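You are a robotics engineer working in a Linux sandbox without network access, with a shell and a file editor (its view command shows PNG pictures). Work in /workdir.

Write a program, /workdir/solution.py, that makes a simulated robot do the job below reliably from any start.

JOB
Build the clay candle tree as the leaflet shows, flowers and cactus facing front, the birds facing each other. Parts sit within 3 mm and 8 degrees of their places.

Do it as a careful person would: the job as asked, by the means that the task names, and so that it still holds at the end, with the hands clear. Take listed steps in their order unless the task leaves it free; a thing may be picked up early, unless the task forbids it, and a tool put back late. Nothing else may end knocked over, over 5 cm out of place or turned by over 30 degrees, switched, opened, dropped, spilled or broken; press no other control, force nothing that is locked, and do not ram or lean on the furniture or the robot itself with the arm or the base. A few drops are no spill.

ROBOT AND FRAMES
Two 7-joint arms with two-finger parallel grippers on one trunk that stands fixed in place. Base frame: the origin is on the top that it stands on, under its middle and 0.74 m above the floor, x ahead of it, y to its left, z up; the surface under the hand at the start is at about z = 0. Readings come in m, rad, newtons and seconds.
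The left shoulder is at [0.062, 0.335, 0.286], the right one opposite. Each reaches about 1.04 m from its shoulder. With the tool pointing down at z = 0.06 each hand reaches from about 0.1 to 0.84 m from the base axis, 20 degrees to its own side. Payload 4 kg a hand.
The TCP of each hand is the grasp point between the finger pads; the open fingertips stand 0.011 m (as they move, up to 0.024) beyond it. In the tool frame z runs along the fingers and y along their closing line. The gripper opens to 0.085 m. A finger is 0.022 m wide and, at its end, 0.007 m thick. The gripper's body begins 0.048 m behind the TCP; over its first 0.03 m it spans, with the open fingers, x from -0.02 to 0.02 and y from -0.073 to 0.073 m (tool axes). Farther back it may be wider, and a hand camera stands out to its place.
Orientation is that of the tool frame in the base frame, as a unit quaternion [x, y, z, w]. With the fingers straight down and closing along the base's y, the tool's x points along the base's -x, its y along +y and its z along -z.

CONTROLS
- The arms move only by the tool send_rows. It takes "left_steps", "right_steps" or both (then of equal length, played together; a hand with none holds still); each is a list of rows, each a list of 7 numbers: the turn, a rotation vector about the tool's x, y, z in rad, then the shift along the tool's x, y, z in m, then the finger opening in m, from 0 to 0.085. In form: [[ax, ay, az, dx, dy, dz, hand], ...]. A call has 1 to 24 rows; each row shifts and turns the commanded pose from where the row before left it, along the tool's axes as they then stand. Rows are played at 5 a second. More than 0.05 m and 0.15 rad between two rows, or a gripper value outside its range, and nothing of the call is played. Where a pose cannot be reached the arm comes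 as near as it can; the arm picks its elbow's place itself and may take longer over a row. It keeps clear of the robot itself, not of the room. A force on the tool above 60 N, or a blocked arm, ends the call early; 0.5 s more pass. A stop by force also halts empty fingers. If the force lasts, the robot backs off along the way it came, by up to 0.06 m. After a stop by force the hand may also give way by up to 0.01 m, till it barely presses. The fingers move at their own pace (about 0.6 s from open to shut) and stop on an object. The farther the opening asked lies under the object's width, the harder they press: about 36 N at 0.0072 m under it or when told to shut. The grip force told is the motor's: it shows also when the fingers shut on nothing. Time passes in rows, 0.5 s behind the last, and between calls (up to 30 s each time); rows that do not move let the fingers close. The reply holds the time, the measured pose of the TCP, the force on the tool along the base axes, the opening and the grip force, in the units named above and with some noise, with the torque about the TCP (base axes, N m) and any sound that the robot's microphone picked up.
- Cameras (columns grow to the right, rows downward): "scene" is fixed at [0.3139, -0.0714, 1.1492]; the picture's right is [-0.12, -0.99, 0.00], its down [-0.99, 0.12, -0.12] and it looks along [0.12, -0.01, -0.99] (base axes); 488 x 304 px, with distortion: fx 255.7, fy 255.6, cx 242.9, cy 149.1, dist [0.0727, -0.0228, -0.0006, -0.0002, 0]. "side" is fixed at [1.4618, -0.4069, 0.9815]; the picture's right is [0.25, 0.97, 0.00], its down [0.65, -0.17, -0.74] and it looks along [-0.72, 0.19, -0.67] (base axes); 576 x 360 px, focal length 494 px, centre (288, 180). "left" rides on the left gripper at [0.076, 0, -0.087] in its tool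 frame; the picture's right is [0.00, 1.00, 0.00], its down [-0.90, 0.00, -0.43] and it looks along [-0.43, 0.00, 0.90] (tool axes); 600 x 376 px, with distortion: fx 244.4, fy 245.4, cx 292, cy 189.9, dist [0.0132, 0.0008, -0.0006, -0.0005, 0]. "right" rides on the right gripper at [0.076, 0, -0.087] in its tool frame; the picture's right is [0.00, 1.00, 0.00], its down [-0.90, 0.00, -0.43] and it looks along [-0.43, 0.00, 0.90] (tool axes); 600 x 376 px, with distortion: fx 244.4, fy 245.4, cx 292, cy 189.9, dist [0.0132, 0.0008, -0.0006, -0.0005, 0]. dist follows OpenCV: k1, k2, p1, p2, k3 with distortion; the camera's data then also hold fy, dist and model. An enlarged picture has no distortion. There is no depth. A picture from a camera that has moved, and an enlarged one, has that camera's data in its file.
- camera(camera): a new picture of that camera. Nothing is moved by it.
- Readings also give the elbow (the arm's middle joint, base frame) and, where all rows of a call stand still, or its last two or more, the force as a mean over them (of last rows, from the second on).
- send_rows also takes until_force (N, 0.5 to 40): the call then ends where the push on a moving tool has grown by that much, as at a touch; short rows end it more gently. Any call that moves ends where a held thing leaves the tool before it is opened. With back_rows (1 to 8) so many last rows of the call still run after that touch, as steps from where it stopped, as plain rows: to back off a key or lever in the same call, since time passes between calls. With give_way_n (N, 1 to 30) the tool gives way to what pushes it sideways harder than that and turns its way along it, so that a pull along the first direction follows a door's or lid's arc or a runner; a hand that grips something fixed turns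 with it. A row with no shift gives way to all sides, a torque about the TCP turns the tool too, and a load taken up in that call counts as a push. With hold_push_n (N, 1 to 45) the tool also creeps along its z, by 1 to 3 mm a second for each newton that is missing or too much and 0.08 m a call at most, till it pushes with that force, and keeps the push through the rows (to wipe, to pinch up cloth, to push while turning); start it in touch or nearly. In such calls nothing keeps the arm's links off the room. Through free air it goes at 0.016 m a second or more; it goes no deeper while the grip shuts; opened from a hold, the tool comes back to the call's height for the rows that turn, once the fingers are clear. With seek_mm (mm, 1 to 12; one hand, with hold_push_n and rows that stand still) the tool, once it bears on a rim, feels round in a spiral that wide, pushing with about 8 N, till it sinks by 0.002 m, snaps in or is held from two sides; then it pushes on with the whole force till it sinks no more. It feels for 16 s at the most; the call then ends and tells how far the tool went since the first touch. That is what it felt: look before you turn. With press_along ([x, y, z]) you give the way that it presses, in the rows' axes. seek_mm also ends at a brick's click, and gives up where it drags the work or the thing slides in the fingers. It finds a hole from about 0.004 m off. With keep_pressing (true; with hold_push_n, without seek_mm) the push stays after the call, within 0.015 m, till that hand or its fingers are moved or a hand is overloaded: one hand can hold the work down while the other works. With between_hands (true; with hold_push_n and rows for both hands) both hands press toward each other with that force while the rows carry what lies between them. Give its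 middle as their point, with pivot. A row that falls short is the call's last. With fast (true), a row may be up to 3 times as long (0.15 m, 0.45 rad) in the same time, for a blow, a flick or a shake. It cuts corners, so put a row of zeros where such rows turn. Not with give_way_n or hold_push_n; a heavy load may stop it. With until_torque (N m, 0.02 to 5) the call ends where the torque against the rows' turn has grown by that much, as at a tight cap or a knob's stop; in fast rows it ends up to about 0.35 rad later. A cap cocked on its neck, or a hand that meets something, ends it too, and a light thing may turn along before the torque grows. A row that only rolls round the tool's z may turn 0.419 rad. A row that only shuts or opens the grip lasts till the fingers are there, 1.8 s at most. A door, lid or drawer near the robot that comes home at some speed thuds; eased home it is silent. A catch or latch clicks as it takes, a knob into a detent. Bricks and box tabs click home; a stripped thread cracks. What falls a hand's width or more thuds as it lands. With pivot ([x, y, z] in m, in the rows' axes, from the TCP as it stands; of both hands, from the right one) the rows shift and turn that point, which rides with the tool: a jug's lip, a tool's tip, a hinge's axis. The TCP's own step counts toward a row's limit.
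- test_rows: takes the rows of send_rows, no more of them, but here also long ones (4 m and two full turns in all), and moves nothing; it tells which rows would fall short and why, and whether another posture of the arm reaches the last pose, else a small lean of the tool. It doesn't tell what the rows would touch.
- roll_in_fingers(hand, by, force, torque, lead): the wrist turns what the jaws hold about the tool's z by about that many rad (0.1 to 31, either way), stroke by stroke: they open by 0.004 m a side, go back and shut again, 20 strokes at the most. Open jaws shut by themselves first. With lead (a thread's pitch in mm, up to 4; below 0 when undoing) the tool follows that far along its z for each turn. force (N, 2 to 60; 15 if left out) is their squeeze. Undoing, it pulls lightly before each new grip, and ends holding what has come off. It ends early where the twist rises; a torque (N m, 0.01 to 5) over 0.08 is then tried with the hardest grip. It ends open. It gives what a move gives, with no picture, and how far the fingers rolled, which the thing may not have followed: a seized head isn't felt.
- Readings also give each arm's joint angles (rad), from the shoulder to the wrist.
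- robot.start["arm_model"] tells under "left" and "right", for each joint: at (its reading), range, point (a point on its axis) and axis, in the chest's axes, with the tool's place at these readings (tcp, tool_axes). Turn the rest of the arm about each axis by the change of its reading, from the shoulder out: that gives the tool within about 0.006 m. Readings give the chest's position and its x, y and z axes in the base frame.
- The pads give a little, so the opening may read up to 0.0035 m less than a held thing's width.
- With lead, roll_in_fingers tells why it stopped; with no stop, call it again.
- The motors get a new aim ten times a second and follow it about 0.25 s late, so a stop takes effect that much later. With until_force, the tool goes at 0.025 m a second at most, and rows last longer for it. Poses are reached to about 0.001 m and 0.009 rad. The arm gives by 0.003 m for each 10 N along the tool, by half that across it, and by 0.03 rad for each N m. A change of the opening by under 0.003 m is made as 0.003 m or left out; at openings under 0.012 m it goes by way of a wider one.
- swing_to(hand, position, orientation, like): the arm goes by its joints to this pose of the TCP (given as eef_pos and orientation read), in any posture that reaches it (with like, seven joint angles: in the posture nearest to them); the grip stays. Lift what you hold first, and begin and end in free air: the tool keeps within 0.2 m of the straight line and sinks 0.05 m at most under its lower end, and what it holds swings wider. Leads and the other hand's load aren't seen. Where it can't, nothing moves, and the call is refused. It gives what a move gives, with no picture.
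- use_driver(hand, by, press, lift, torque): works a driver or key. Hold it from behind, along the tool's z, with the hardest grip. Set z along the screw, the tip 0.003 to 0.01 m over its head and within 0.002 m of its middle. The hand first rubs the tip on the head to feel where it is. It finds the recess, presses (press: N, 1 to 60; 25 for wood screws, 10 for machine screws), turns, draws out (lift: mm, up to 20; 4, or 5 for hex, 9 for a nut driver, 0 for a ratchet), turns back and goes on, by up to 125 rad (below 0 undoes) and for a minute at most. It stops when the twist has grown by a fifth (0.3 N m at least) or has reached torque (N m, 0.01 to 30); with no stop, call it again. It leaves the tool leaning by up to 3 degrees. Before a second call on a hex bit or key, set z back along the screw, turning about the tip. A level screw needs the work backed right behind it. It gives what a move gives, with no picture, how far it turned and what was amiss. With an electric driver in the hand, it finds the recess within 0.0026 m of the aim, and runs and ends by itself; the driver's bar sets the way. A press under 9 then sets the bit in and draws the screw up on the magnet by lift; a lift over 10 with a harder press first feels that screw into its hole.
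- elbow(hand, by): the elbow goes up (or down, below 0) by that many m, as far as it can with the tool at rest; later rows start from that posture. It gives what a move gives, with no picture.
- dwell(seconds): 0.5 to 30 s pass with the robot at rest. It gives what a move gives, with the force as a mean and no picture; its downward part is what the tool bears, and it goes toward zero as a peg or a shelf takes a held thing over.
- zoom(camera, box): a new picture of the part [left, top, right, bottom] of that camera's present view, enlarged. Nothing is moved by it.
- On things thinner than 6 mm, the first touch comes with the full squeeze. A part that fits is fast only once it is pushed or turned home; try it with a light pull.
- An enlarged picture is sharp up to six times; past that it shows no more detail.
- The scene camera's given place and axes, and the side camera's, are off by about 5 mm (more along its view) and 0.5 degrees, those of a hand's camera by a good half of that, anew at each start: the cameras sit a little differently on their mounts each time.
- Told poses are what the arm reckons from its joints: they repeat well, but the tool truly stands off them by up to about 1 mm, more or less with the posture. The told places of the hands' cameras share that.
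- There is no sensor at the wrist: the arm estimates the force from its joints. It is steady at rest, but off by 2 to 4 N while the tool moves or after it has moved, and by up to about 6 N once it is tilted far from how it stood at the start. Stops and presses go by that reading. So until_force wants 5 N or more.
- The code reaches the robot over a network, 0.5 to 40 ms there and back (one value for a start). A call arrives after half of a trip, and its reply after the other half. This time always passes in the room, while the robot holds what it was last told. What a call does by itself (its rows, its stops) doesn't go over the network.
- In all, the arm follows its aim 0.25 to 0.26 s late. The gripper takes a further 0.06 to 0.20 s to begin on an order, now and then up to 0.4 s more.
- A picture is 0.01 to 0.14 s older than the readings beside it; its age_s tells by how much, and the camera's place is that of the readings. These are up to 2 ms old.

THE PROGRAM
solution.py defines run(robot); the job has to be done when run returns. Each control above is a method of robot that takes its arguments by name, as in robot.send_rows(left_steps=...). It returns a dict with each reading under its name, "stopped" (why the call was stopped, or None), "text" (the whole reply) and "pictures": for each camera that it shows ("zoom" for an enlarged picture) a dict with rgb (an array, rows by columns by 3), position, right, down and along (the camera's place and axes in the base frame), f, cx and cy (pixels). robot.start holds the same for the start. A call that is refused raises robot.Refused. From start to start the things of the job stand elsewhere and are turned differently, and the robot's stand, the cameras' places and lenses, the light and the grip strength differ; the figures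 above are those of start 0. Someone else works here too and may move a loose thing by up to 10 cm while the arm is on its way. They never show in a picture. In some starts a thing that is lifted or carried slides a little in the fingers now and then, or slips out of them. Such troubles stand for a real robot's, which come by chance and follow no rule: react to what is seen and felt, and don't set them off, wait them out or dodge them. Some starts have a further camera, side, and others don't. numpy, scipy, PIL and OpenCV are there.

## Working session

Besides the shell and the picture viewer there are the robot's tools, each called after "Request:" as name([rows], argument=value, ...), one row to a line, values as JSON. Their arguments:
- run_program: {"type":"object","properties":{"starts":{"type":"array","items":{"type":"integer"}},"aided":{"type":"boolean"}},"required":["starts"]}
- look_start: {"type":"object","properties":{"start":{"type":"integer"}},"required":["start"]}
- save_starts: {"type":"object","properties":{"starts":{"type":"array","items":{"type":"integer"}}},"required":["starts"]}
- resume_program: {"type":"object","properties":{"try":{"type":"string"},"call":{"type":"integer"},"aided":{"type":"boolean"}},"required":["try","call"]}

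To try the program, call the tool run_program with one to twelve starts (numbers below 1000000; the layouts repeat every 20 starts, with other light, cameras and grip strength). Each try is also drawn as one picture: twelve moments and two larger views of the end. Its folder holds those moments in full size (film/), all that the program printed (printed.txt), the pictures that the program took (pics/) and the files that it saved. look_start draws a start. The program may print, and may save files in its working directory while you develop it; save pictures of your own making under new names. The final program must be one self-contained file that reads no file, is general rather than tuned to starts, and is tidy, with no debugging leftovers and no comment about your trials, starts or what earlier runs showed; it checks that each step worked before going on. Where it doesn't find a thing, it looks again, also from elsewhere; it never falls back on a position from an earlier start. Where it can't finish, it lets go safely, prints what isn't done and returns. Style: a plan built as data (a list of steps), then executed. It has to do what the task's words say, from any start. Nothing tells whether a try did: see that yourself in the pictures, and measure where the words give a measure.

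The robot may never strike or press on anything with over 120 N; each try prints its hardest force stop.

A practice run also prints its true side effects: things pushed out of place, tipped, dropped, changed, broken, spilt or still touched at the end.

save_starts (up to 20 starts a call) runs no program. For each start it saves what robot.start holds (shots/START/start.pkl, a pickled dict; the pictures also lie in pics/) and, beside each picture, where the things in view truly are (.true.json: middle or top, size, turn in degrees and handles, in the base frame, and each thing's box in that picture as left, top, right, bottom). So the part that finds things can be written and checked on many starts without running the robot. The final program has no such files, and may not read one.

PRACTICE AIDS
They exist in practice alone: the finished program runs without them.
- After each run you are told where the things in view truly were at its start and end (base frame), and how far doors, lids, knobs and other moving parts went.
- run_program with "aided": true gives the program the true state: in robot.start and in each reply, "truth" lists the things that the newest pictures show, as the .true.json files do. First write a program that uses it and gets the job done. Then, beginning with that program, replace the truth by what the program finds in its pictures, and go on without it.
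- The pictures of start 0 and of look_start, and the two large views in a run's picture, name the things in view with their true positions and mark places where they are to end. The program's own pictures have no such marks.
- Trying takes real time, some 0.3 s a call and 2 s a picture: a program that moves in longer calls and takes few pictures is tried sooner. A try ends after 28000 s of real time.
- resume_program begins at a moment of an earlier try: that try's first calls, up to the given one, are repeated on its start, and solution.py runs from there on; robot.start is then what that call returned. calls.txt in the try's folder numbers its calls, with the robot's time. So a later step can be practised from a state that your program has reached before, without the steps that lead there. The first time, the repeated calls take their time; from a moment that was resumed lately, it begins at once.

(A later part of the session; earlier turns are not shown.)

```bash
cd /workdir; ls; wc -l src/*.py dev/*.py; cat build.sh; cat src/00*.py src/10*.py src/20*.py
```

```text
build.sh
dev
old
pics
runs
shots
solution.py
src
start0
    93 src/00_head.py
    77 src/10_solids.py
   240 src/20_kit.py
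   224 src/30_view.py
   185 src/40_measure.py
   107 src/50_arm.py
   250 src/60_world.py
   262 src/70_paths.py
   175 src/80_body.py
   251 src/85_survey.py
   269 src/90_builder.py
    19 dev/acc.py
    27 dev/acc2.py
    94 dev/bundle.py
    35 dev/common.py
    18 dev/e1.py
    46 dev/e2.py
    61 dev/e3.py
    42 dev/e4.py
    12 dev/e5.py
     8 dev/ed.py
   161 dev/hooks.py
    25 dev/ikfit.py
    70 dev/lib.py
    17 dev/montage.py
    77 dev/shapes_fit.py
    77 dev/shapes_t.py
    22 dev/slides.py
    24 dev/sum.py
    10 dev/t1.py
    20 dev/t10.py
    18 dev/t11.py
    17 dev/t12.py
    27 dev/t13.py
    41 dev/t14.py
     7 dev/t14s.py
    61 dev/t15.py
     8 dev/t16.py
    26 dev/t17.py
    11 dev/t18.py
    22 dev/t19.py
    18 dev/t2.py
    30 dev/t3.py
    31 dev/t4.py
    24 dev/t5.py
    13 dev/t6.py
     8 dev/t7.py
    17 dev/t8.py
    14 dev/t9.py
    21 dev/top.py
    17 dev/tr.py
    86 dev/x_base.py
  3515 total
#!/bin/bash
# build.sh [final] [extra python appended]
cd /workdir
cat src/*.py > solution.py
if [ "$1" != final ]; then cat dev/hooks.py >> solution.py; [ -n "$1" ] && printf '\n%s\n' "$1" >> solution.py; fi
python3 -c "exec(open('solution.py').read())" && wc -l solution.py
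"""Builds the clay candle tree of the leaflet with two arms, guided by the hand cameras.

The parts are modelled as unions of simple solids. They are found by colour, measured by
fitting their outlines to enlarged pictures, and moved along paths that are checked against
everything known to stand on the table. Lengths are in metres, unless they say mm.
"""
import functools
import itertools
from collections import Counter, namedtuple

import cv2
import numpy as np
from scipy.sparse.csgraph import dijkstra
from scipy.spatial import cKDTree
from scipy.spatial.transform import Rotation

MM = 1e-3
DEG = np.pi / 180
UP = np.array([0.0, 0.0, 1.0])


# ---------------------------------------------------------------- poses (4 x 4 matrices)

def pose(position=(0, 0, 0), turn=(0, 0, 0)):
    """A pose from a position and a rotation vector or matrix."""
    result = np.eye(4)
    turn = np.asarray(turn, float)
    result[:3, :3] = turn if turn.ndim == 2 else cv2.Rodrigues(turn)[0]
    result[:3, 3] = position
    return result


def yawed(angle):
    return pose(turn=(0, 0, angle))


def inverse(frame):
    return pose(-frame[:3, :3].T @ frame[:3, 3], frame[:3, :3].T)


def apply(frame, points):
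    return np.asarray(points) @ frame[:3, :3].T + frame[:3, 3]


def shifted(frame, shift):
    return pose(shift) @ frame


def raised(frame, height):
    return shifted(frame, UP * height)


def turn_vector(matrix):
    return Rotation.from_matrix(matrix[..., :3, :3]).as_rotvec()


def gap_between(one, other):
    """Distance and angle between two poses."""
    change = inverse(one) @ other
    return np.linalg.norm(change[:3, 3]), np.linalg.norm(turn_vector(change))


def blend(one, other, share):
    turn = turn_vector(inverse(one) @ other) * share
    return shifted(one @ pose(turn=turn), (other[:3, 3] - one[:3, 3]) * share)


def yaw_of(frame):
    return np.arctan2(frame[1, 0], frame[0, 0])


def lean_of(frame):
    return np.arccos(np.clip(frame[2, 2], -1, 1))


def unit(vectors):
    return vectors / (np.linalg.norm(vectors, axis=-1, keepdims=True) + 1e-12)


def frame_about(axis):
    """A rotation matrix whose third column is the given direction."""
    axis = unit(np.asarray(axis, float))
    side = unit(np.cross([0, 1, 0] if abs(axis[1]) < 0.9 else [1, 0, 0], axis))
    return np.stack([side, np.cross(axis, side), axis], 1)


def wrap(angle, period=2 * np.pi):
    return (angle + period / 2) % period - period / 2


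def grid(*axes):
    return np.stack(np.meshgrid(*axes, indexing="ij"), -1).reshape(-1, len(axes))


# ---------------------------------------------------------------- solids (given in mm)

BLUE, GREEN, YELLOW, ORANGE, RED, PINK, WHITE, BLACK, SHADE, LIGHT, UNKNOWN = range(11)
Solid = namedtuple("Solid", "form colour centre axes taper")
CUBE = grid([-1, 1], [-1, 1], [-1, 1])


def ball(colour, centre, radii, slope=0):
    """An ellipsoid whose x axis rises by slope degrees."""
    axes = pose(turn=(0, -slope * DEG, 0))[:3, :3] * radii
    return [Solid("ball", colour, np.array(centre) * MM, axes * MM, 0)]


def box(colour, centre, halves, slope=0):
    return [ball(colour, centre, halves, slope)[0]._replace(form="box")]


def cone(colour, start, end, radius, end_radius):
    half = np.subtract(end, start) / 2
    mean = (radius + end_radius) / 2
    axes = frame_about(half) * (mean, mean, np.linalg.norm(half))
    return [Solid("cone", colour, (start + half) * MM, axes * MM, end_radius / mean - 1)]


def lathe(colour, profile, at=(0, 0, 0)):
    """A turned shape from (height, radius) pairs."""
    return [solid for (z0, r0), (z1, r1) in zip(profile, profile[1:]) if z1 > z0
            for solid in cone(colour, at + UP * z0, at + UP * z1, r0, r1)]


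def turned(solids, frame):
    return [s._replace(centre=apply(frame, s.centre), axes=frame[:3, :3] @ s.axes) for s in solids]


def both_ways(solids):
    """The solids together with their copy turned half round."""
    return solids + turned(solids, yawed(np.pi))


def first_hit(solid, origin, x, y, z):
    """Where rays (x, y, z) from origin, all in the solid's unit frame, enter it; else inf."""
    ox, oy, oz = origin
    if solid.form == "box":
        planes = [((-1 - o) / d, (1 - o) / d) for o, d in zip(origin, (x, y, z))]
        near = np.max([np.minimum(*pair) for pair in planes], 0)
        return np.where(near < np.min([np.maximum(*pair) for pair in planes], 0), near, np.inf)
    if solid.form == "ball":
        a, b = x * x + y * y + z * z, ox * x + oy * y + oz * z
        entry = (-b - np.sqrt(b * b - a * (origin @ origin - 1))) / a
        return np.where(entry > 0, entry, np.inf)
    radius, growth = 1 + solid.taper * oz, solid.taper * z
    a, b = x * x + y * y - growth * growth, ox * x + oy * y - radius * growth
    wall = (-b - np.sqrt(b * b - a * (ox * ox + oy * oy - radius * radius))) / a
    wall = np.where(np.abs(oz + wall * z) <= 1, wall, np.inf)
    cap = (np.sign(oz) - oz) / z
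    on_cap = np.hypot(ox + cap * x, oy + cap * y) <= 1 + solid.taper * np.sign(oz)
    return np.minimum(wall, np.where(on_cap, cap, np.inf))


def surface_points(solids, spacing):
    """Points all over the solids' surfaces, about spacing apart."""
    clouds = []
    for solid in solids:
        reach = np.linalg.norm(solid.axes, axis=0) * (1 + abs(solid.taper))
        points = grid(*[np.linspace(-1, 1, int(3 * r / spacing) + 2) for r in reach])
        points = points[np.abs(points).max(1) > 0.999]
        if solid.form == "ball":
            points = unit(points)
        elif solid.form == "cone":
            flat = points[:, :2]
            size = np.abs(flat).max(1) * (1 + solid.taper * points[:, 2])
            points[:, :2] = unit(flat) * size[:, None]
        clouds.append(points @ solid.axes.T + solid.centre)
    cloud = np.concatenate(clouds)
    return cloud[np.unique(np.round(cloud / spacing), axis=0, return_index=True)[1]]



# ---------------------------------------------------------------- the kit (mm)

PIN_HEIGHT, HUB_HEIGHT, TALL_BEAD_HEIGHT, SHORT_BEAD_HEIGHT = 13, 26, 42, 22
DISC_TOP, TRUNK_TOP, STACK_TOP, ROD_TOP = 23, 76, 192, 205
CUP_TOP, CUP_FLOOR = 36, 22
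FRONT_PIN, SIDE_PIN = (0, -61, DISC_TOP), (43.1, -43.1, DISC_TOP)
INNER_SEAT, MIDDLE_SEAT, OUTER_SEAT, BIRD_SEAT = (56, 0, 21), (102, 0, 27), (152, 0, 44), (74, 0, 36)


def left(place):
    return (-place[0], *place[1:])


def pin(at):
    return lathe(BLACK, [(0, 2.5), (9.6, 2.5), (PIN_HEIGHT, 1.2)], at)


def collar(colour):
    return lathe(colour, [(0, 9), (0.6, 9.85), (13, 9.85), (17.2, 9.2)])


def hub(colour, height):
    body = lathe(colour, [(0, 15), (3.2, 18.8), (height - 3.2, 18.8), (height, 15)])
    return body + box(SHADE, (0, 0, height / 2), (4.35, 4.35, height / 2 + 0.02))


def hole_corners(height):
    return [corner for half in (3.2, 3.7, 4.1) for corner in grid([-half, half], [-half, half], [height])]


def foot():
    return (lathe(BLUE, [(0, 78.5), (3, 82.7), (12.6, 84.1), (DISC_TOP, 79.6)])
            + lathe(WHITE, [(DISC_TOP, 34), (36.5, 23), (60, 18), (TRUNK_TOP, 21)])
            + box(BLACK, (0, 0, 131), (4, 4, 56.5)) + box(BLACK, (0, 0, 189.5), (3.1, 3.1, 2.3))
            + pin((0, 0, STACK_TOP)) + pin(FRONT_PIN) + pin(SIDE_PIN) + pin(left(SIDE_PIN)))


def bough(*seats):
    branch, joint = [], (12, 0, 10)
    for x, _, top in seats:
        knee = (x, 0, top - 13)
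        branch += cone(WHITE, joint, knee, 8.5, 8.5) + ball(WHITE, knee, 8.5)
        branch += lathe(GREEN, [(-5, 10.8), (-0.5, 10.9), (0, 10.4)], (x, 0, top)) + pin((x, 0, top))
        joint = knee
    return hub(WHITE, HUB_HEIGHT) + both_ways(branch)


def flower(colour):
    petal, head = ball(colour, (11.6, 0, 0), (6.2, 3.9, 4.6)), ball(WHITE, (0, 0, 0), (6.8, 6.1, 6.8))
    for angle in np.arange(22.5, 360, 45):
        head += turned(petal, pose(turn=(0, angle * DEG, 0)))
    return collar(GREEN) + turned(head, pose(UP * 32 * MM))


def cactus():
    branch = ball(GREEN, (11, 0, 48), (10.3, 3.8, 7.3), 60) + ball(PINK, (16.7, 0, 58.3), 3.2)
    return collar(ORANGE) + ball(GREEN, (0, 0, 30), (11.7, 4.8, 15.8)) + both_ways(branch)


def pineapple():
    return (collar(GREEN) + ball(ORANGE, (0, 0, 29.2), (12.4, 12.4, 14.1))
            + lathe(GREEN, [(40, 3.1), (50, 7.8), (53.7, 2.5)]))


def bird():
    wings = [ball(WHITE, (-2, y, 26), (10.4, 2.3, 5.4), -9.5)[0] for y in (-8.6, 8.6)]
    return (collar(ORANGE) + ball(BLUE, (0, 0, 25), (17.6, 9.3, 9.5), 12) + wings
            + ball(BLUE, (13, 0, 37.9), 7.2) + cone(YELLOW, (20, 0, 38), (26.3, 0, 38), 2.5, 0.2)
            + ball(PINK, (-20, 0, 32), (11.7, 7, 2.8), -41))


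def cup():
    return (lathe(YELLOW, [(0, 9), (0.6, 9.85), (14, 9.85), (20, 20.9), (23, 21)])
            + lathe(YELLOW, [(21, 13.5), (CUP_TOP, 14.4)])
            + lathe(SHADE, [(CUP_TOP - 1, 10.2), (CUP_TOP + 0.02, 10.7)]))


def candle():
    return (lathe(RED, [(0, 7.2), (3, 8.75), (56, 8.85), (59.8, 4.2)])
            + lathe(WHITE, [(59.8, 0.6), (65, 0.6)]))


# The pads close on `width` and reach down to `low`, along one of `directions` (degrees).
Grip = namedtuple("Grip", "low width directions")
ALL_ROUND, ACROSS = range(0, 360, 15), (90, 270)
NEARLY_ACROSS = (75, 90, 105, 255, 270, 285)
ROUGHLY_ACROSS = NEARLY_ACROSS + (60, 120, 240, 300)


def tipped(points, heading, lean):
    """The pose of a part that lies on the table, fallen by `lean` toward `heading` (degrees)."""
    turn = pose(turn=(0, lean * DEG, 0)) @ yawed(-heading * DEG)
    return raised(turn, -apply(turn, points)[:, 2].min())


class Kind:
    """A sort of part, which looks the same in `symmetry` turns (0: in all).

    It is spotted by patches of `colour` at `marks`; where its outline is round, dark `keys` show
    its turn. It can fall over in the ways of `falls`, and is then taken at its `waist` (height, width).
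    """

    def __init__(self, name, solids, symmetry, colour, marks, grip=None, waist=None, falls=(), keys=()):
        self.name, self.solids, self.symmetry, self.colour = name, solids, symmetry, colour
        self.marks, self.keys, self.grip, self.waist = np.array(marks) * MM, np.array(keys) * MM, grip, waist
        self.points = surface_points(solids, 2.5 * MM)
        self.height = self.points[:, 2].max()
        self.falls = [tipped(self.points, *fall) for fall in falls]

    def nearest_alike(self, frame, wanted):
        """Of the poses that cannot be told from `frame`, the one nearest to `wanted`."""
        turn = yaw_of(inverse(frame) @ wanted)
        return frame @ yawed(turn - (wrap(turn, 2 * np.pi / self.symmetry) if self.symmetry else 0))


def bough_kind(name, seats, falls):
    return Kind(name, bough(*seats), 2, GREEN, [*map(left, seats), *seats],
                Grip(5, 38, ROUGHLY_ACROSS), (33, 37), falls)


def bead_kind(name, colour, height, low):
    return Kind(name, hub(colour, height), 4, colour, [(0, 0, height / 2)],
                Grip(low, 38, ALL_ROUND), (height / 2, 38), [(90, 90)], hole_corners(height))


def flower_kind(name, colour):
    return Kind(name, flower(colour), 2, colour, [(0, 0, 34)],
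                Grip(2.5, 20, NEARLY_ACROSS), (3, 20), [(90, 101)])


FOOT = Kind("foot", foot(), 1, BLUE, [(0, 0, 18)],
            keys=[at + UP * z for at in (FRONT_PIN, SIDE_PIN, left(SIDE_PIN)) for z in (2, 6, 10)])
LONG_BOUGH = bough_kind("long bough", [INNER_SEAT, MIDDLE_SEAT, OUTER_SEAT], [(90, 90), (90, 102)])
SHORT_BOUGH = bough_kind("short bough", [BIRD_SEAT], [(90, 90), (90, 106), (90, 122)])
TALL_BEAD = bead_kind("tall bead", PINK, TALL_BEAD_HEIGHT, 18)
SHORT_BEAD = bead_kind("short bead", GREEN, SHORT_BEAD_HEIGHT, 3)
YELLOW_FLOWER = flower_kind("yellow flower", YELLOW)
PINK_FLOWER = flower_kind("pink flower", PINK)
CACTUS = Kind("cactus", cactus(), 2, GREEN, [(0, 0, 40)],
              Grip(2.5, 20, NEARLY_ACROSS), (8, 20), [(90, 98)])
PINEAPPLE = Kind("pineapple", pineapple(), 0, ORANGE, [(0, 0, 29)],
                 Grip(16, 25, ALL_ROUND), (28, 25), [(90, 85)])
BIRD = Kind("bird", bird(), 1, BLUE, [(5, 0, 29)],
            Grip(2.5, 20, ACROSS), (2, 20), [(86, 88), (274, 88)])
CUP = Kind("cup", cup(), 0, YELLOW, [(0, 0, 24)],
           Grip(25, 28, ALL_ROUND), (21.5, 42), [(90, 60), (90, 117), (90, 180)])
CANDLE = Kind("candle", candle(), 0, RED, [(0, 0, 30)], Grip(28, 18, ALL_ROUND), (32, 18), [(90, 90)])
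BOUGHS = (LONG_BOUGH, SHORT_BOUGH)


# ---------------------------------------------------------------- the plan

# A part of `kind` goes on the earlier part `base`, at `place` (mm) and `turn` (degrees) in that
# part's frame, sliding down by `depth` (mm). The foot's front is its -y.
Step = namedtuple("Step", "name kind base place turn depth")


def on_pin(name, kind, base, place, turn=0):
    return Step(name, kind, base, place, turn, PIN_HEIGHT)


def on_rod(name, kind, height):
    return Step(name, kind, "foot", (0, 0, height), 0, ROD_TOP - height)


def in_cup(name, base):
    return Step(name, CANDLE, base, (0, 0, CUP_FLOOR), 0, CUP_TOP - CUP_FLOOR)


PLAN = [
    on_pin("cactus", CACTUS, "foot", FRONT_PIN),
    on_pin("left pineapple", PINEAPPLE, "foot", left(SIDE_PIN)),
    on_pin("right pineapple", PINEAPPLE, "foot", SIDE_PIN),
    on_rod("long bough", LONG_BOUGH, TRUNK_TOP),
    on_pin("left yellow flower", YELLOW_FLOWER, "long bough", left(INNER_SEAT)),
    on_pin("right yellow flower", YELLOW_FLOWER, "long bough", INNER_SEAT),
    on_pin("left pink flower", PINK_FLOWER, "long bough", left(MIDDLE_SEAT)),
    on_pin("right pink flower", PINK_FLOWER, "long bough", MIDDLE_SEAT),
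    on_rod("tall bead", TALL_BEAD, TRUNK_TOP + HUB_HEIGHT),
    on_rod("short bough", SHORT_BOUGH, TRUNK_TOP + HUB_HEIGHT + TALL_BEAD_HEIGHT),
    on_rod("short bead", SHORT_BEAD, STACK_TOP - SHORT_BEAD_HEIGHT),
    on_pin("left bird", BIRD, "short bough", left(BIRD_SEAT)),
    on_pin("right bird", BIRD, "short bough", BIRD_SEAT, 180),
    on_rod("top cup", CUP, STACK_TOP),
    on_pin("left cup", CUP, "long bough", left(OUTER_SEAT)),
    on_pin("right cup", CUP, "long bough", OUTER_SEAT),
    in_cup("top candle", "top cup"),
    in_cup("left candle", "left cup"),
    in_cup("right candle", "right cup"),
]
KIT = Counter([FOOT] + [step.kind for step in PLAN])


# ---------------------------------------------------------------- the robot and the fixtures (mm)

def fingertip(opening):
    """How far the fingertips stand beyond the TCP; they swing on links 57.5 mm long."""
    return np.sqrt(57.5 ** 2 - (opening / 2 - 5.7) ** 2) - 33


def pad_corners(opening):
    return grid([-11, 11], [-opening / 2, opening / 2], [fingertip(opening)]) * MM


def pads(opening, colour):
    return both_ways(box(colour, (0, opening / 2 + 3.75, fingertip(opening) - 18.75), (11, 3.75, 18.75)))


def hand_solids(opening):
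    """The gripper and its camera in the tool frame, beginning with the two pads."""
    inside, tip = opening / 2, fingertip(opening)
    finger = (box(UNKNOWN, (0, inside + 10, tip - 26), (8, 4, 19.5))
              + box(UNKNOWN, (0, inside + 10, tip - 46), (19, 8, 8))
              + box(UNKNOWN, (0, inside + 19, tip - 51), (14, 13, 7)))
    for x in (-13, 0, 13):
        knuckle = (x * 0.5, 59 + opening / 17, -69 - opening / 4.3)
        finger += (cone(UNKNOWN, (x, inside + 7, tip - 46), (x, 13, -78), 6, 6)
                   + cone(UNKNOWN, (x * 0.5, inside + 26, tip - 51), knuckle, 7, 7)
                   + ball(UNKNOWN, knuckle, 7) + cone(UNKNOWN, knuckle, (0, 30, -85), 7, 7))
    return (pads(opening, UNKNOWN) + both_ways(finger) + box(UNKNOWN, (0, 0, -76), (18, 41, 28))
            + lathe(UNKNOWN, [(-250, 42), (-140, 40), (-98, 38)])
            + box(UNKNOWN, (-42, 0, -103), (14, 20, 21)) + box(UNKNOWN, (81, 0, -99), (19, 16, 18))
            + box(UNKNOWN, (55, 0, -114), (22, 14, 10)) + box(UNKNOWN, (50, 0, -155), (26, 46, 16)))


@functools.cache
def hand_points(opening, spacing):
    return surface_points(hand_solids(opening), spacing * MM)


OPENING_PLAY, LEAST_WIDTH, LOOSE_HEIGHT = 13, 8 * MM, 68 * MM
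MAST = (lathe(UNKNOWN, [(0, 54), (35, 54), (70, 45)]) + box(UNKNOWN, (-33, 0, 80), (100, 30, 20))
        + cone(UNKNOWN, (-12, 0, 85), (-165, 0, 720), 27, 27) + ball(UNKNOWN, (-140, 0, 810), 110))
TABLE_SIZE = np.array([1295, 725]) * MM
LEAFLET_SIZE, LEAFLET_SLOPE = np.array([420, 297]), 55 * DEG
LEAFLET_FACE = pose(turn=(LEAFLET_SLOPE, 0, 0))
LEAFLET = (turned(box(UNKNOWN, (0, 148, -3), (218, 158, 10)), LEAFLET_FACE)
           + box(UNKNOWN, (0, 180, 90), (200, 45, 90)))
```

```bash
cd /workdir; cat src/30*.py src/40*.py
```

```text
# ---------------------------------------------------------------- pictures

class View:
    """A pinhole picture; frame holds the camera's right, down and along axes and its place.

    `grey` is how the table top comes out in it, and `robot` the robot's solids at the time.
    """

    def __init__(self, frame, focal, centre, size, rgb=None, grey=None, robot=()):
        self.frame, self.focal, self.centre = frame, focal, np.array(centre, float)
        self.size, self.rgb, self.grey, self.robot = np.array(size), rgb, grey, list(robot)

    @property
    def eye(self):
        return self.frame[:3, 3]

    @classmethod
    def of(cls, picture, grey=None, robot=()):
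        rgb, focal = np.ascontiguousarray(picture["rgb"]), picture["f"]
        centre = picture["cx"], picture["cy"]
        if picture.get("dist") is not None:
            lens = np.array([[focal, 0, centre[0]], [0, picture.get("fy", focal), centre[1]], UP])
            ideal = np.array([[focal, 0, centre[0]], [0, focal, centre[1]], UP])
            rgb = cv2.undistort(rgb, lens, np.array(picture["dist"], float), None, ideal)
        return cls(told_frame(picture), focal, centre, rgb.shape[1::-1], rgb.astype(np.float32), grey, robot)

    def local(self, points):
        return (points - self.eye) @ self.frame[:3, :3]

    def project(self, points):
        local = self.local(points)
        return local[..., :2] / np.maximum(local[..., 2:], 1e-3) * self.focal + self.centre

    def rays(self, pixels):
        """Directions through pixels, scaled to unit depth."""
        flat = (pixels - self.centre) / self.focal
        return flat @ self.frame[:3, :2].T + self.frame[:3, 2]

    def on_level(self, pixels, height):
        rays = self.rays(pixels)
        return self.eye + rays * (height - self.eye[2]) / np.minimum(rays[..., 2:], -1e-3)

    def shows(self, pixels, margin=0):
        return ((pixels > margin) & (pixels < self.size - margin)).all(-1)

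    def sample(self, pixels, image=None):
        """Colours, or the values of another image, at a two-dimensional array of pixels."""
        return cv2.remap(self.rgb if image is None else image, (pixels - 0.5).astype(np.float32), None,
                         cv2.INTER_LINEAR, borderMode=cv2.BORDER_REPLICATE)

    def look_up(self, image, points):
        """The values of an image of this view's size where it shows the points."""
        x, y = np.moveaxis(np.clip(self.project(points), 0, self.size - 1).astype(int), -1, 0)
        return image[y, x]

    def blank(self):
        """The picture's border, and what is left empty once its distortion is taken out."""
        empty = np.pad(~self.rgb.any(2), 1, constant_values=True).astype(np.uint8)
        return cv2.dilate(empty, np.ones((5, 5)))[1:-1, 1:-1] > 0

    def moved(self, mount):
        return View(self.frame @ mount, self.focal, self.centre, self.size, self.rgb, self.grey, self.robot)

    def window(self, points, pixels, whole=False):
        """A slightly rolled virtual view of about so many pixels around the points.

        It is cut to the picture unless `whole` is asked for, and None if they are out of sight.
        """
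        seen = self.project(points)
        low, high = np.maximum(seen.min(0) - 3, 0), np.minimum(seen.max(0) + 3, self.size)
        if (high - low < 4).any() or (whole and self.local(points)[:, 2].min() < 0.02):
            return None
        if whole:
            low, high = seen.min(0) - 3, seen.max(0) + 3
        roll = yawed(0.2)
        corners = (grid(*zip(low, high)) - self.centre) @ roll[:2, :2]
        scale = min(1.5, np.sqrt(pixels / np.prod(np.ptp(corners, axis=0))))
        size = np.ceil(np.ptp(corners, axis=0) * scale).astype(int)
        return View(self.frame @ roll, self.focal * scale, -corners.min(0) * scale, size)


def told_frame(picture):
    axes = np.stack([picture["right"], picture["down"], picture["along"]], 1)
    return pose(picture["position"], Rotation.from_matrix(axes).as_matrix())


def pixel_grid(view):
    return np.dstack(np.meshgrid(*map(np.arange, view.size))) + 0.5


def corners_of(solids):
    _, _, centres, axes, tapers = map(np.array, zip(*solids))
    cubes = CUBE * (1 + np.abs(tapers)[:, None, None] * (1, 1, 0))
    return (centres[:, None] + cubes @ axes.transpose(0, 2, 1)).reshape(-1, 3)


def render(view, solids):
    """The depth and the number of the nearest solid (or -1) at each pixel."""
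    width, height = view.size
    depth, which = np.full((height, width), np.inf), np.full((height, width), -1)
    xs, ys = ((np.arange(n) + 0.5 - c) / view.focal for n, c in zip(view.size, view.centre))
    corners = corners_of(solids).reshape(-1, 8, 3)
    pixels, ahead = view.project(corners), view.local(corners)[..., 2].max(1) > 0
    lows = np.clip(pixels.min(1), 0, view.size).astype(int)
    highs = np.clip(pixels.max(1) + 1, 0, view.size).astype(int)
    for number in np.flatnonzero((highs > lows).all(1) & ahead):
        solid, (x0, y0), (x1, y1) = solids[number], lows[number], highs[number]
        shrink = np.linalg.inv(solid.axes)
        rays = [a * xs[x0:x1] + (b * ys[y0:y1, None] + c)
                for a, b, c in shrink @ view.frame[:3, :3]]
        with np.errstate(invalid="ignore", divide="ignore"):
            hit = first_hit(solid, shrink @ (view.eye - solid.centre), *rays)
        patch = np.s_[y0:y1, x0:x1]
        nearer = (hit > 0) & (hit < depth[patch])
        depth[patch][nearer], which[patch][nearer] = hit[nearer], number
    return depth, which


def covered(view, solids, above=-np.inf):
    """The pixels that the solids cover or nearly cover, where they are higher than `above`."""
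    small = View(view.frame, view.focal / 2, view.centre / 2, view.size // 2)
    depth, which = render(small, solids)
    heights = small.eye[2] + small.rays(pixel_grid(small))[..., 2] * np.minimum(depth, 9)
    size = 2 * int(0.012 * small.focal + 1) + 1
    mask = cv2.dilate(((which >= 0) & (heights > above)).astype(np.uint8), np.ones((size, size)))
    return cv2.resize(mask, tuple(view.size), interpolation=cv2.INTER_NEAREST) > 0


Outline = namedtuple("Outline", "points normals inner outer solid length")


def outline(view, solids, others=(), pixels=50000):
    """The visible colour edges of the solids, with the colours on their two sides."""
    window = view.window(corners_of(solids), pixels)
    if window is None:
        return None
    every = list(solids) + list(others) + view.robot
    depth, which = render(window, every)
    colours = np.array([solid.colour for solid in every] + [UNKNOWN])[which]
    own = (which >= 0) & (which < len(solids))
    regions = np.where(own, colours, np.where(colours == UNKNOWN, UNKNOWN, colours + 16))
    padded = np.pad(regions, 1, mode="edge"), np.pad(depth, 1, mode="edge")
    found = []
    for dx, dy in ((1, 0), (-1, 0), (0, 1), (0, -1)):
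        region, beyond = (np.roll(a, (-dy, -dx), (0, 1))[1:-1, 1:-1] for a in padded)
        mirrored = (region == UNKNOWN) & (beyond < depth + 0.04)  # the pads reflect what they hold
        rows, columns = np.nonzero(own & (region % 16 != colours) & (depth < beyond) & ~mirrored)
        found.append(np.stack([columns + 0.5 + dx / 2, rows + 0.5 + dy / 2, columns, rows,
                               region[rows, columns] % 16], 1))
    found = np.concatenate(found)
    columns, rows, outer = found[:, 2:].astype(int).T
    inner, normals = colours[rows, columns], np.zeros((len(found), 2))
    for colour in np.unique(inner):
        soft = cv2.GaussianBlur((regions == colour).astype(np.float32), (0, 0), 1.3)
        mine = inner == colour
        normals[mine] = -np.stack([g[rows[mine], columns[mine]] for g in np.gradient(soft)[::-1]], 1)
    points = window.eye + window.rays(found[:, :2]) * depth[rows, columns, None]
    keep = (np.linalg.norm(normals, axis=1) > 0.12) & view.shows(view.project(points), 4)
    keep &= ~((inner == WHITE) & (outer == UNKNOWN))
    if keep.sum() < 8:
        return None
    length = keep.sum() * view.focal / window.focal
    keep = np.flatnonzero(keep)[::keep.sum() // 700 + 1]
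    normals = unit(normals[keep]) @ window.frame[:3, :2].T @ view.frame[:3, :2]
    return Outline(points[keep], normals, inner[keep], outer[keep], which[rows, columns][keep], length)


HUES = {BLUE: (222, 22), GREEN: (138, 36), YELLOW: (46, 13), ORANGE: (17, 11), RED: (0, 10),
        PINK: (328, 18)}


def ramp(values, low, high):
    return np.clip((values - low) / (high - low), 0, 1)


def colour_shares(rgb, grey, shadows=False):
    """How much each pixel looks like each colour; grey is how the table top comes out.

    With `shadows`, the hues count in dark places too, and what is all but black may be any colour.
    """
    hue, strength, value = np.moveaxis(cv2.cvtColor((rgb / grey).astype(np.float32),
                                                    cv2.COLOR_RGB2HSV), -1, 0)
    vivid = ramp(strength, 0.22, 0.42) * ramp(value * strength, 0.05, 0.12)
    shares = np.zeros(hue.shape + (UNKNOWN + 1,), np.float32)
    tinted = ramp(strength, 0.15, 0.35) * ramp(value * strength, 0.02, 0.05) if shadows else vivid
    for colour, (middle, width) in HUES.items():
        shares[..., colour] = tinted * ramp(np.abs(wrap(hue - middle, 360)), width + 5, width - 3)
    if shadows:
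        shares[..., :WHITE] = np.maximum(shares[..., :WHITE], 0.7 * ramp(value, 0.25, 0.12)[..., None])
    shares[..., BLACK] = (1 - vivid) * ramp(value, 0.7, 0.4)
    shares[..., WHITE] = (1 - vivid) * ramp(value, 0.4, 0.7)
    shares[..., SHADE] = np.clip(1 - value / 1.5, 0, 1)
    shares[..., LIGHT] = (1 - vivid) * ramp(value, 0.95, 1.2)
    return shares


def find_edges(view, edges, pixels, reach, band):
    """How far along its normal each expected edge lies in the picture, and how plain it is.

    An edge is a sharp change with the right colours in bands on its two sides (all in pixels).
    """
    steps = np.arange(-2 * (reach + band) - 2, 2 * (reach + band) + 3) / 2
    rgb = view.sample(pixels[:, None] + steps[:, None] * edges.normals[:, None])
    rows = np.arange(len(pixels))
    beside_black = (edges.inner == BLACK) | (edges.outer == BLACK)
    shares = np.where(beside_black[:, None, None], colour_shares(rgb, view.grey),
                      colour_shares(rgb, view.grey, shadows=True))
    inside = shares[rows, :, edges.inner] - shares[rows, :, edges.outer]
    brightness = np.log(rgb.sum(2) + 30)
    inside = np.where((edges.inner == SHADE)[:, None], -2 * brightness, inside)
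    inside = np.where((edges.outer == SHADE)[:, None], 2 * brightness, inside)
    fall = np.float32([[1] * 2 * band + [0] + [-1] * 2 * band]) / (2 * band)
    contrast = np.clip(cv2.filter2D(inside.astype(np.float32), -1, fall), 0, 1)
    tone = np.sqrt(rgb / view.grey)
    sharpness = np.linalg.norm(np.roll(tone, 2, 1) - np.roll(tone, -2, 1), axis=2)
    nearness = (np.abs(steps) <= reach) * (1 - 0.35 * (steps / reach) ** 2)
    best = (contrast * sharpness / (sharpness + 0.3) * nearness).argmax(1)
    change = np.linalg.norm(np.roll(rgb, 1, 1) - np.roll(rgb, -1, 1), axis=2)
    around = np.clip(best[:, None] + np.arange(-4, 5), 1, len(steps) - 2)
    change = change[rows[:, None], around]
    peak = np.maximum(change - 0.6 * change.max(1, keepdims=True), 0) + 1e-6
    plain = ramp(contrast[rows, best], 0.1, 0.45) * ramp(sharpness[rows, best], 0.04, 0.14)
    return (peak * steps[around]).sum(1) / peak.sum(1), plain


# ---------------------------------------------------------------- measuring

def freedom(frame, shifts, turns):
    """Rows of (shift, turn) in the base frame: likely errors (mm, degrees) along frame's axes."""
    rows = np.diag(np.r_[np.multiply(shifts, MM), np.multiply(turns, DEG)])
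    return (rows @ np.kron(np.eye(2), frame[:3, :3].T))[rows.any(1)]


def on_table(shift, turn):
    return freedom(np.eye(4), (shift, shift, 0), (0, 0, turn))


def nudged(frame, twist):
    return pose(frame[:3, 3] + twist[:3], pose(turn=twist[3:])[:3, :3] @ frame[:3, :3])


SLIDE_COST = 0.015
Fit = namedtuple("Fit", "pose agreement mount mount_free")


def refine(views, solids, guess, free, others=(), reaches=(4, 2, 1), mount_free=np.zeros((0, 6))):
    """Moves a part from `guess` till its outline lies on the edges in the views.

    `free` says how the part may be off, and `mount_free` how the camera may be. Edges are
    sought within each of `reaches` (mm) in turn. The result tells what share of the outline
    agrees with the pictures, and how the camera may still be off.
    """
    count = len(free)
    state = np.zeros(count + len(mount_free) + 1)

    def standing():
        mount = nudged(np.eye(4), state[count:-1] @ mount_free)
        return nudged(guess, state[:count] @ free), mount

    for reach in reaches:
        frame, mount = standing()
        drawn = [(view, outline(view.moved(mount), turned(solids, frame), others)) for view in views]
        drawn = [(view, edges, apply(inverse(frame), edges.points)) for view, edges in drawn if edges]
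        for _ in range(3):
            frame, mount = standing()
            normal, pull, agreeing = np.eye(len(state)), -state, np.full(2, (0, 1e-9))
            for view, edges, points in drawn:
                view, points = view.moved(mount), apply(frame, points)
                local = view.local(points)
                scale = view.focal / np.median(local[:, 2]) * MM
                span = max(2, int(reach * scale))
                offset, plain = find_edges(view, edges, view.project(points), span, int(2.5 + 0.4 * scale))
                slope = np.c_[edges.normals, -(edges.normals * local[:, :2]).sum(1) / local[:, 2]]
                slope *= view.focal / local[:, 2:]
                in_base = slope @ view.frame[:3, :3].T
                by_part = np.c_[in_base, np.cross(points - frame[:3, 3], in_base)] @ free.T
                by_mount = -np.c_[slope, np.cross(local, slope)] @ mount_free.T
                noise = np.hypot(0.5, 0.15 * scale)
                rows = np.c_[by_part, by_mount, np.full(len(points), noise)]
                offset = offset - state[-1] * noise
                weight = plain / (1 + (offset / (span / 3 + 0.3)) ** 2)
                weight *= min(edges.length / 15, 50) / len(points) / noise ** 2
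                normal += (rows * weight[:, None]).T @ rows
                pull += rows.T @ (weight * offset)
                close = (plain > 0.3) & (np.abs(offset) < np.hypot(1, 0.5 * scale))
                agreeing += np.multiply(edges.length, (close.mean(), 1))
            state += np.linalg.solve(normal, pull)
    frame, mount = standing()
    doubt = np.linalg.cholesky(np.linalg.inv(normal)[count:-1, count:-1])
    return Fit(frame, agreeing[0] / agreeing[1], mount, doubt.T @ mount_free)


Match = namedtuple("Match", "score visible pose")


def likeness(view, shares, kind, frame, reach):
    """How well a part covers its colours in the picture, once slid by up to `reach` to suit.

    The UNKNOWN share marks the pixels that tell nothing.
    """
    solids = turned(kind.solids, frame)
    window = view.window(corners_of(solids), 900 + len(kind.points) // 2, whole=True)
    if window is None:
        return Match(0, 0, frame)
    colours = np.array([solid.colour for solid in solids] + [UNKNOWN])[render(window, solids)[1]]
    vivid, body = colours < WHITE, colours != UNKNOWN
    around = (cv2.dilate(body.astype(np.uint8), np.ones((7, 7))) > 0) & ~body
    if not vivid.any():
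        return Match(0, 0, frame)
    slides = grid(*[np.linspace(-reach, reach, 9)] * 2, [0])
    middle = apply(frame, kind.marks.mean(0))
    moves = view.project(middle + slides) - view.project(middle)

    def shares_at(mask, channel):
        pixels = view.project(window.eye + window.rays(np.argwhere(mask)[:, ::-1] + 0.5))
        x, y = np.clip(pixels + moves[:, None], 0, view.size - 1).astype(int).transpose(2, 0, 1)
        return shares[y, x, channel].sum(1)

    expected = vivid.sum() - shares_at(vivid, UNKNOWN)
    agreeing = shares_at(vivid, colours[vivid])
    spilt = sum(shares_at(around, colour) for colour in np.unique(colours[vivid]))
    scores = agreeing / (np.maximum(expected, 0.6 * vivid.sum()) + spilt)
    white = colours == WHITE
    if white.sum() > vivid.sum():
        intruding = shares_at(white, kind.colour) / vivid.sum()
        light = shares_at(white, LIGHT) / (white.sum() - shares_at(white, UNKNOWN) + 1)
        scores = scores * ramp(light, 0, 0.4) + 0.1 - 0.5 * intruding
    best = (scores - 0.2 * np.linalg.norm(slides, axis=1)).argmax()
    return Match(scores[best], expected[len(slides) // 2] / vivid.sum(), shifted(frame, slides[best]))


def patches(view, shares, colour):
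    """The middle pixels of the patches of a colour that are large enough to be part of a part."""
    _, _, sizes, middles = cv2.connectedComponentsWithStats((shares[..., colour] > 0.4).astype(np.uint8))
    middles = middles[1:] + 0.5
    depth = view.local(view.on_level(middles, 0.02))[:, 2]
    return middles[sizes[1:, cv2.CC_STAT_AREA] * (depth / view.focal) ** 2 > (6 * MM) ** 2]


def guesses(view, middles, kind, rest):
    """Poses of a part resting like `rest` that would put its marks on these patches."""
    marks = apply(rest, kind.marks)
    spots = np.array([view.on_level(middles, mark[2]) for mark in marks])

    def frame_for(turn, mark, spot):
        return shifted(yawed(turn) @ rest, spot - apply(yawed(turn), mark))

    if len(marks) == 1:
        count = 16 if kind is BIRD or 0.1 < lean_of(rest) < 3 else 8 if kind.symmetry == 2 else 1
        return [frame_for(turn * np.pi / 8, marks[0], spot) for spot in spots[0] for turn in range(count)]
    frames = []
    for one, other in itertools.combinations(range(len(marks)), 2):
        span = (marks[other] - marks[one]) @ (1, 1j, 0)
        spans = (spots[other] - spots[one][:, None]) @ (1, 1j, 0)
        for first, second in np.argwhere(np.abs(np.abs(spans) - abs(span)) < 0.01) if abs(span) > 0.14 else []:
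            frames.append(frame_for(np.angle(spans[first, second] / span), (marks[one] + marks[other]) / 2,
                                    (spots[one, first] + spots[other, second]) / 2))
    misses = [np.linalg.norm(spots - apply(frame, marks)[:, None], axis=2).min(1) for frame in frames]
    return [frames[number] for number in np.argsort([np.minimum(miss, 0.015).sum() for miss in misses])[:12]]


def keyed_turn(views, kind, frame):
    """Turns a part whose outline is round till its dark keys lie on dark spots of the views."""
    frames = [frame @ yawed(turn) for turn in np.arange(-np.pi, np.pi, 2 * DEG) / kind.symmetry]
    keys = np.array([apply(candidate, kind.keys) for candidate in frames])
    return frames[sum(view.sample(view.project(keys)).sum((1, 2)) for view in views).argmin()]


def grain_of(view, blur):
    """The direction of the edges in a picture, as doubled angles; of length 1 where they are plain."""
    tone = cv2.GaussianBlur(np.sqrt(view.rgb / view.grey).astype(np.float32), (0, 0), blur)
    down, right = np.gradient(tone * blur, axis=(0, 1))
    xx, yy, xy = ((a * b).sum(2) for a, b in ((right, right), (down, down), (right, down)))
    return np.dstack([xx - yy, 2 * xy]) / (xx + yy + 0.015 ** 2)[..., None]


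def slide_between(before, now, solids, centre, free):
    """How a part has moved before a hand's camera: the twist about `centre` that carries its
    edges in one view onto those in the other, and how alike they then are.

    The solids stand as in `before`, and `free` says how they may move.
    """
    now = View(before.frame, now.focal, now.centre, now.size, now.rgb, now.grey)
    depth, which = render(before, solids + before.robot)
    own = (which >= 0) & (which < len(solids))
    scale = before.focal / np.median(depth[own]) * MM
    rim = np.ones((int(scale) + 3,) * 2)
    depth = cv2.erode(np.where(own, depth, 9), rim)
    usable = (depth < 9) & ~before.blank() & (cv2.dilate(np.uint8(which >= len(solids)), rim) == 0)
    chance, best = np.random.default_rng(0), np.zeros((1, len(free)))
    middle, spread = best[0], 1.5 * np.eye(len(free))
    for blur in (0.8, 0.5, 0.3, 0.15):
        old, new = (grain_of(view, max(blur * scale, 1)) for view in (before, now))
        rows, columns = np.nonzero(usable & (np.linalg.norm(old, axis=2) > 0.6))
        rows, columns = (numbers[::len(rows) // 700 + 1] for numbers in (rows, columns))
        if len(rows) < 20:
            return np.zeros(6), 0
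        points = before.eye + before.rays(np.c_[columns, rows] + 0.5) * depth[rows, columns, None]
        for _ in range(4):
            states = np.r_[best[:3], 0 * best[:1], chance.multivariate_normal(middle, spread, 300)]
            twists = (states @ free)[:, None]
            moved = points + twists[..., :3] + np.cross(twists[..., 3:], points - centre)
            likeness = ((now.sample(now.project(moved), new) * old[rows, columns]).sum((1, 2))
                        / (old[rows, columns] ** 2).sum())
            order = np.argsort(SLIDE_COST * np.abs(states).sum(1) - likeness)[:25]
            best = states[order]
            middle, spread = best[:8].mean(0), 1.3 * np.cov(best.T) + 1e-3 * np.eye(len(free))
    return best[0] @ free, likeness[order[0]]
```

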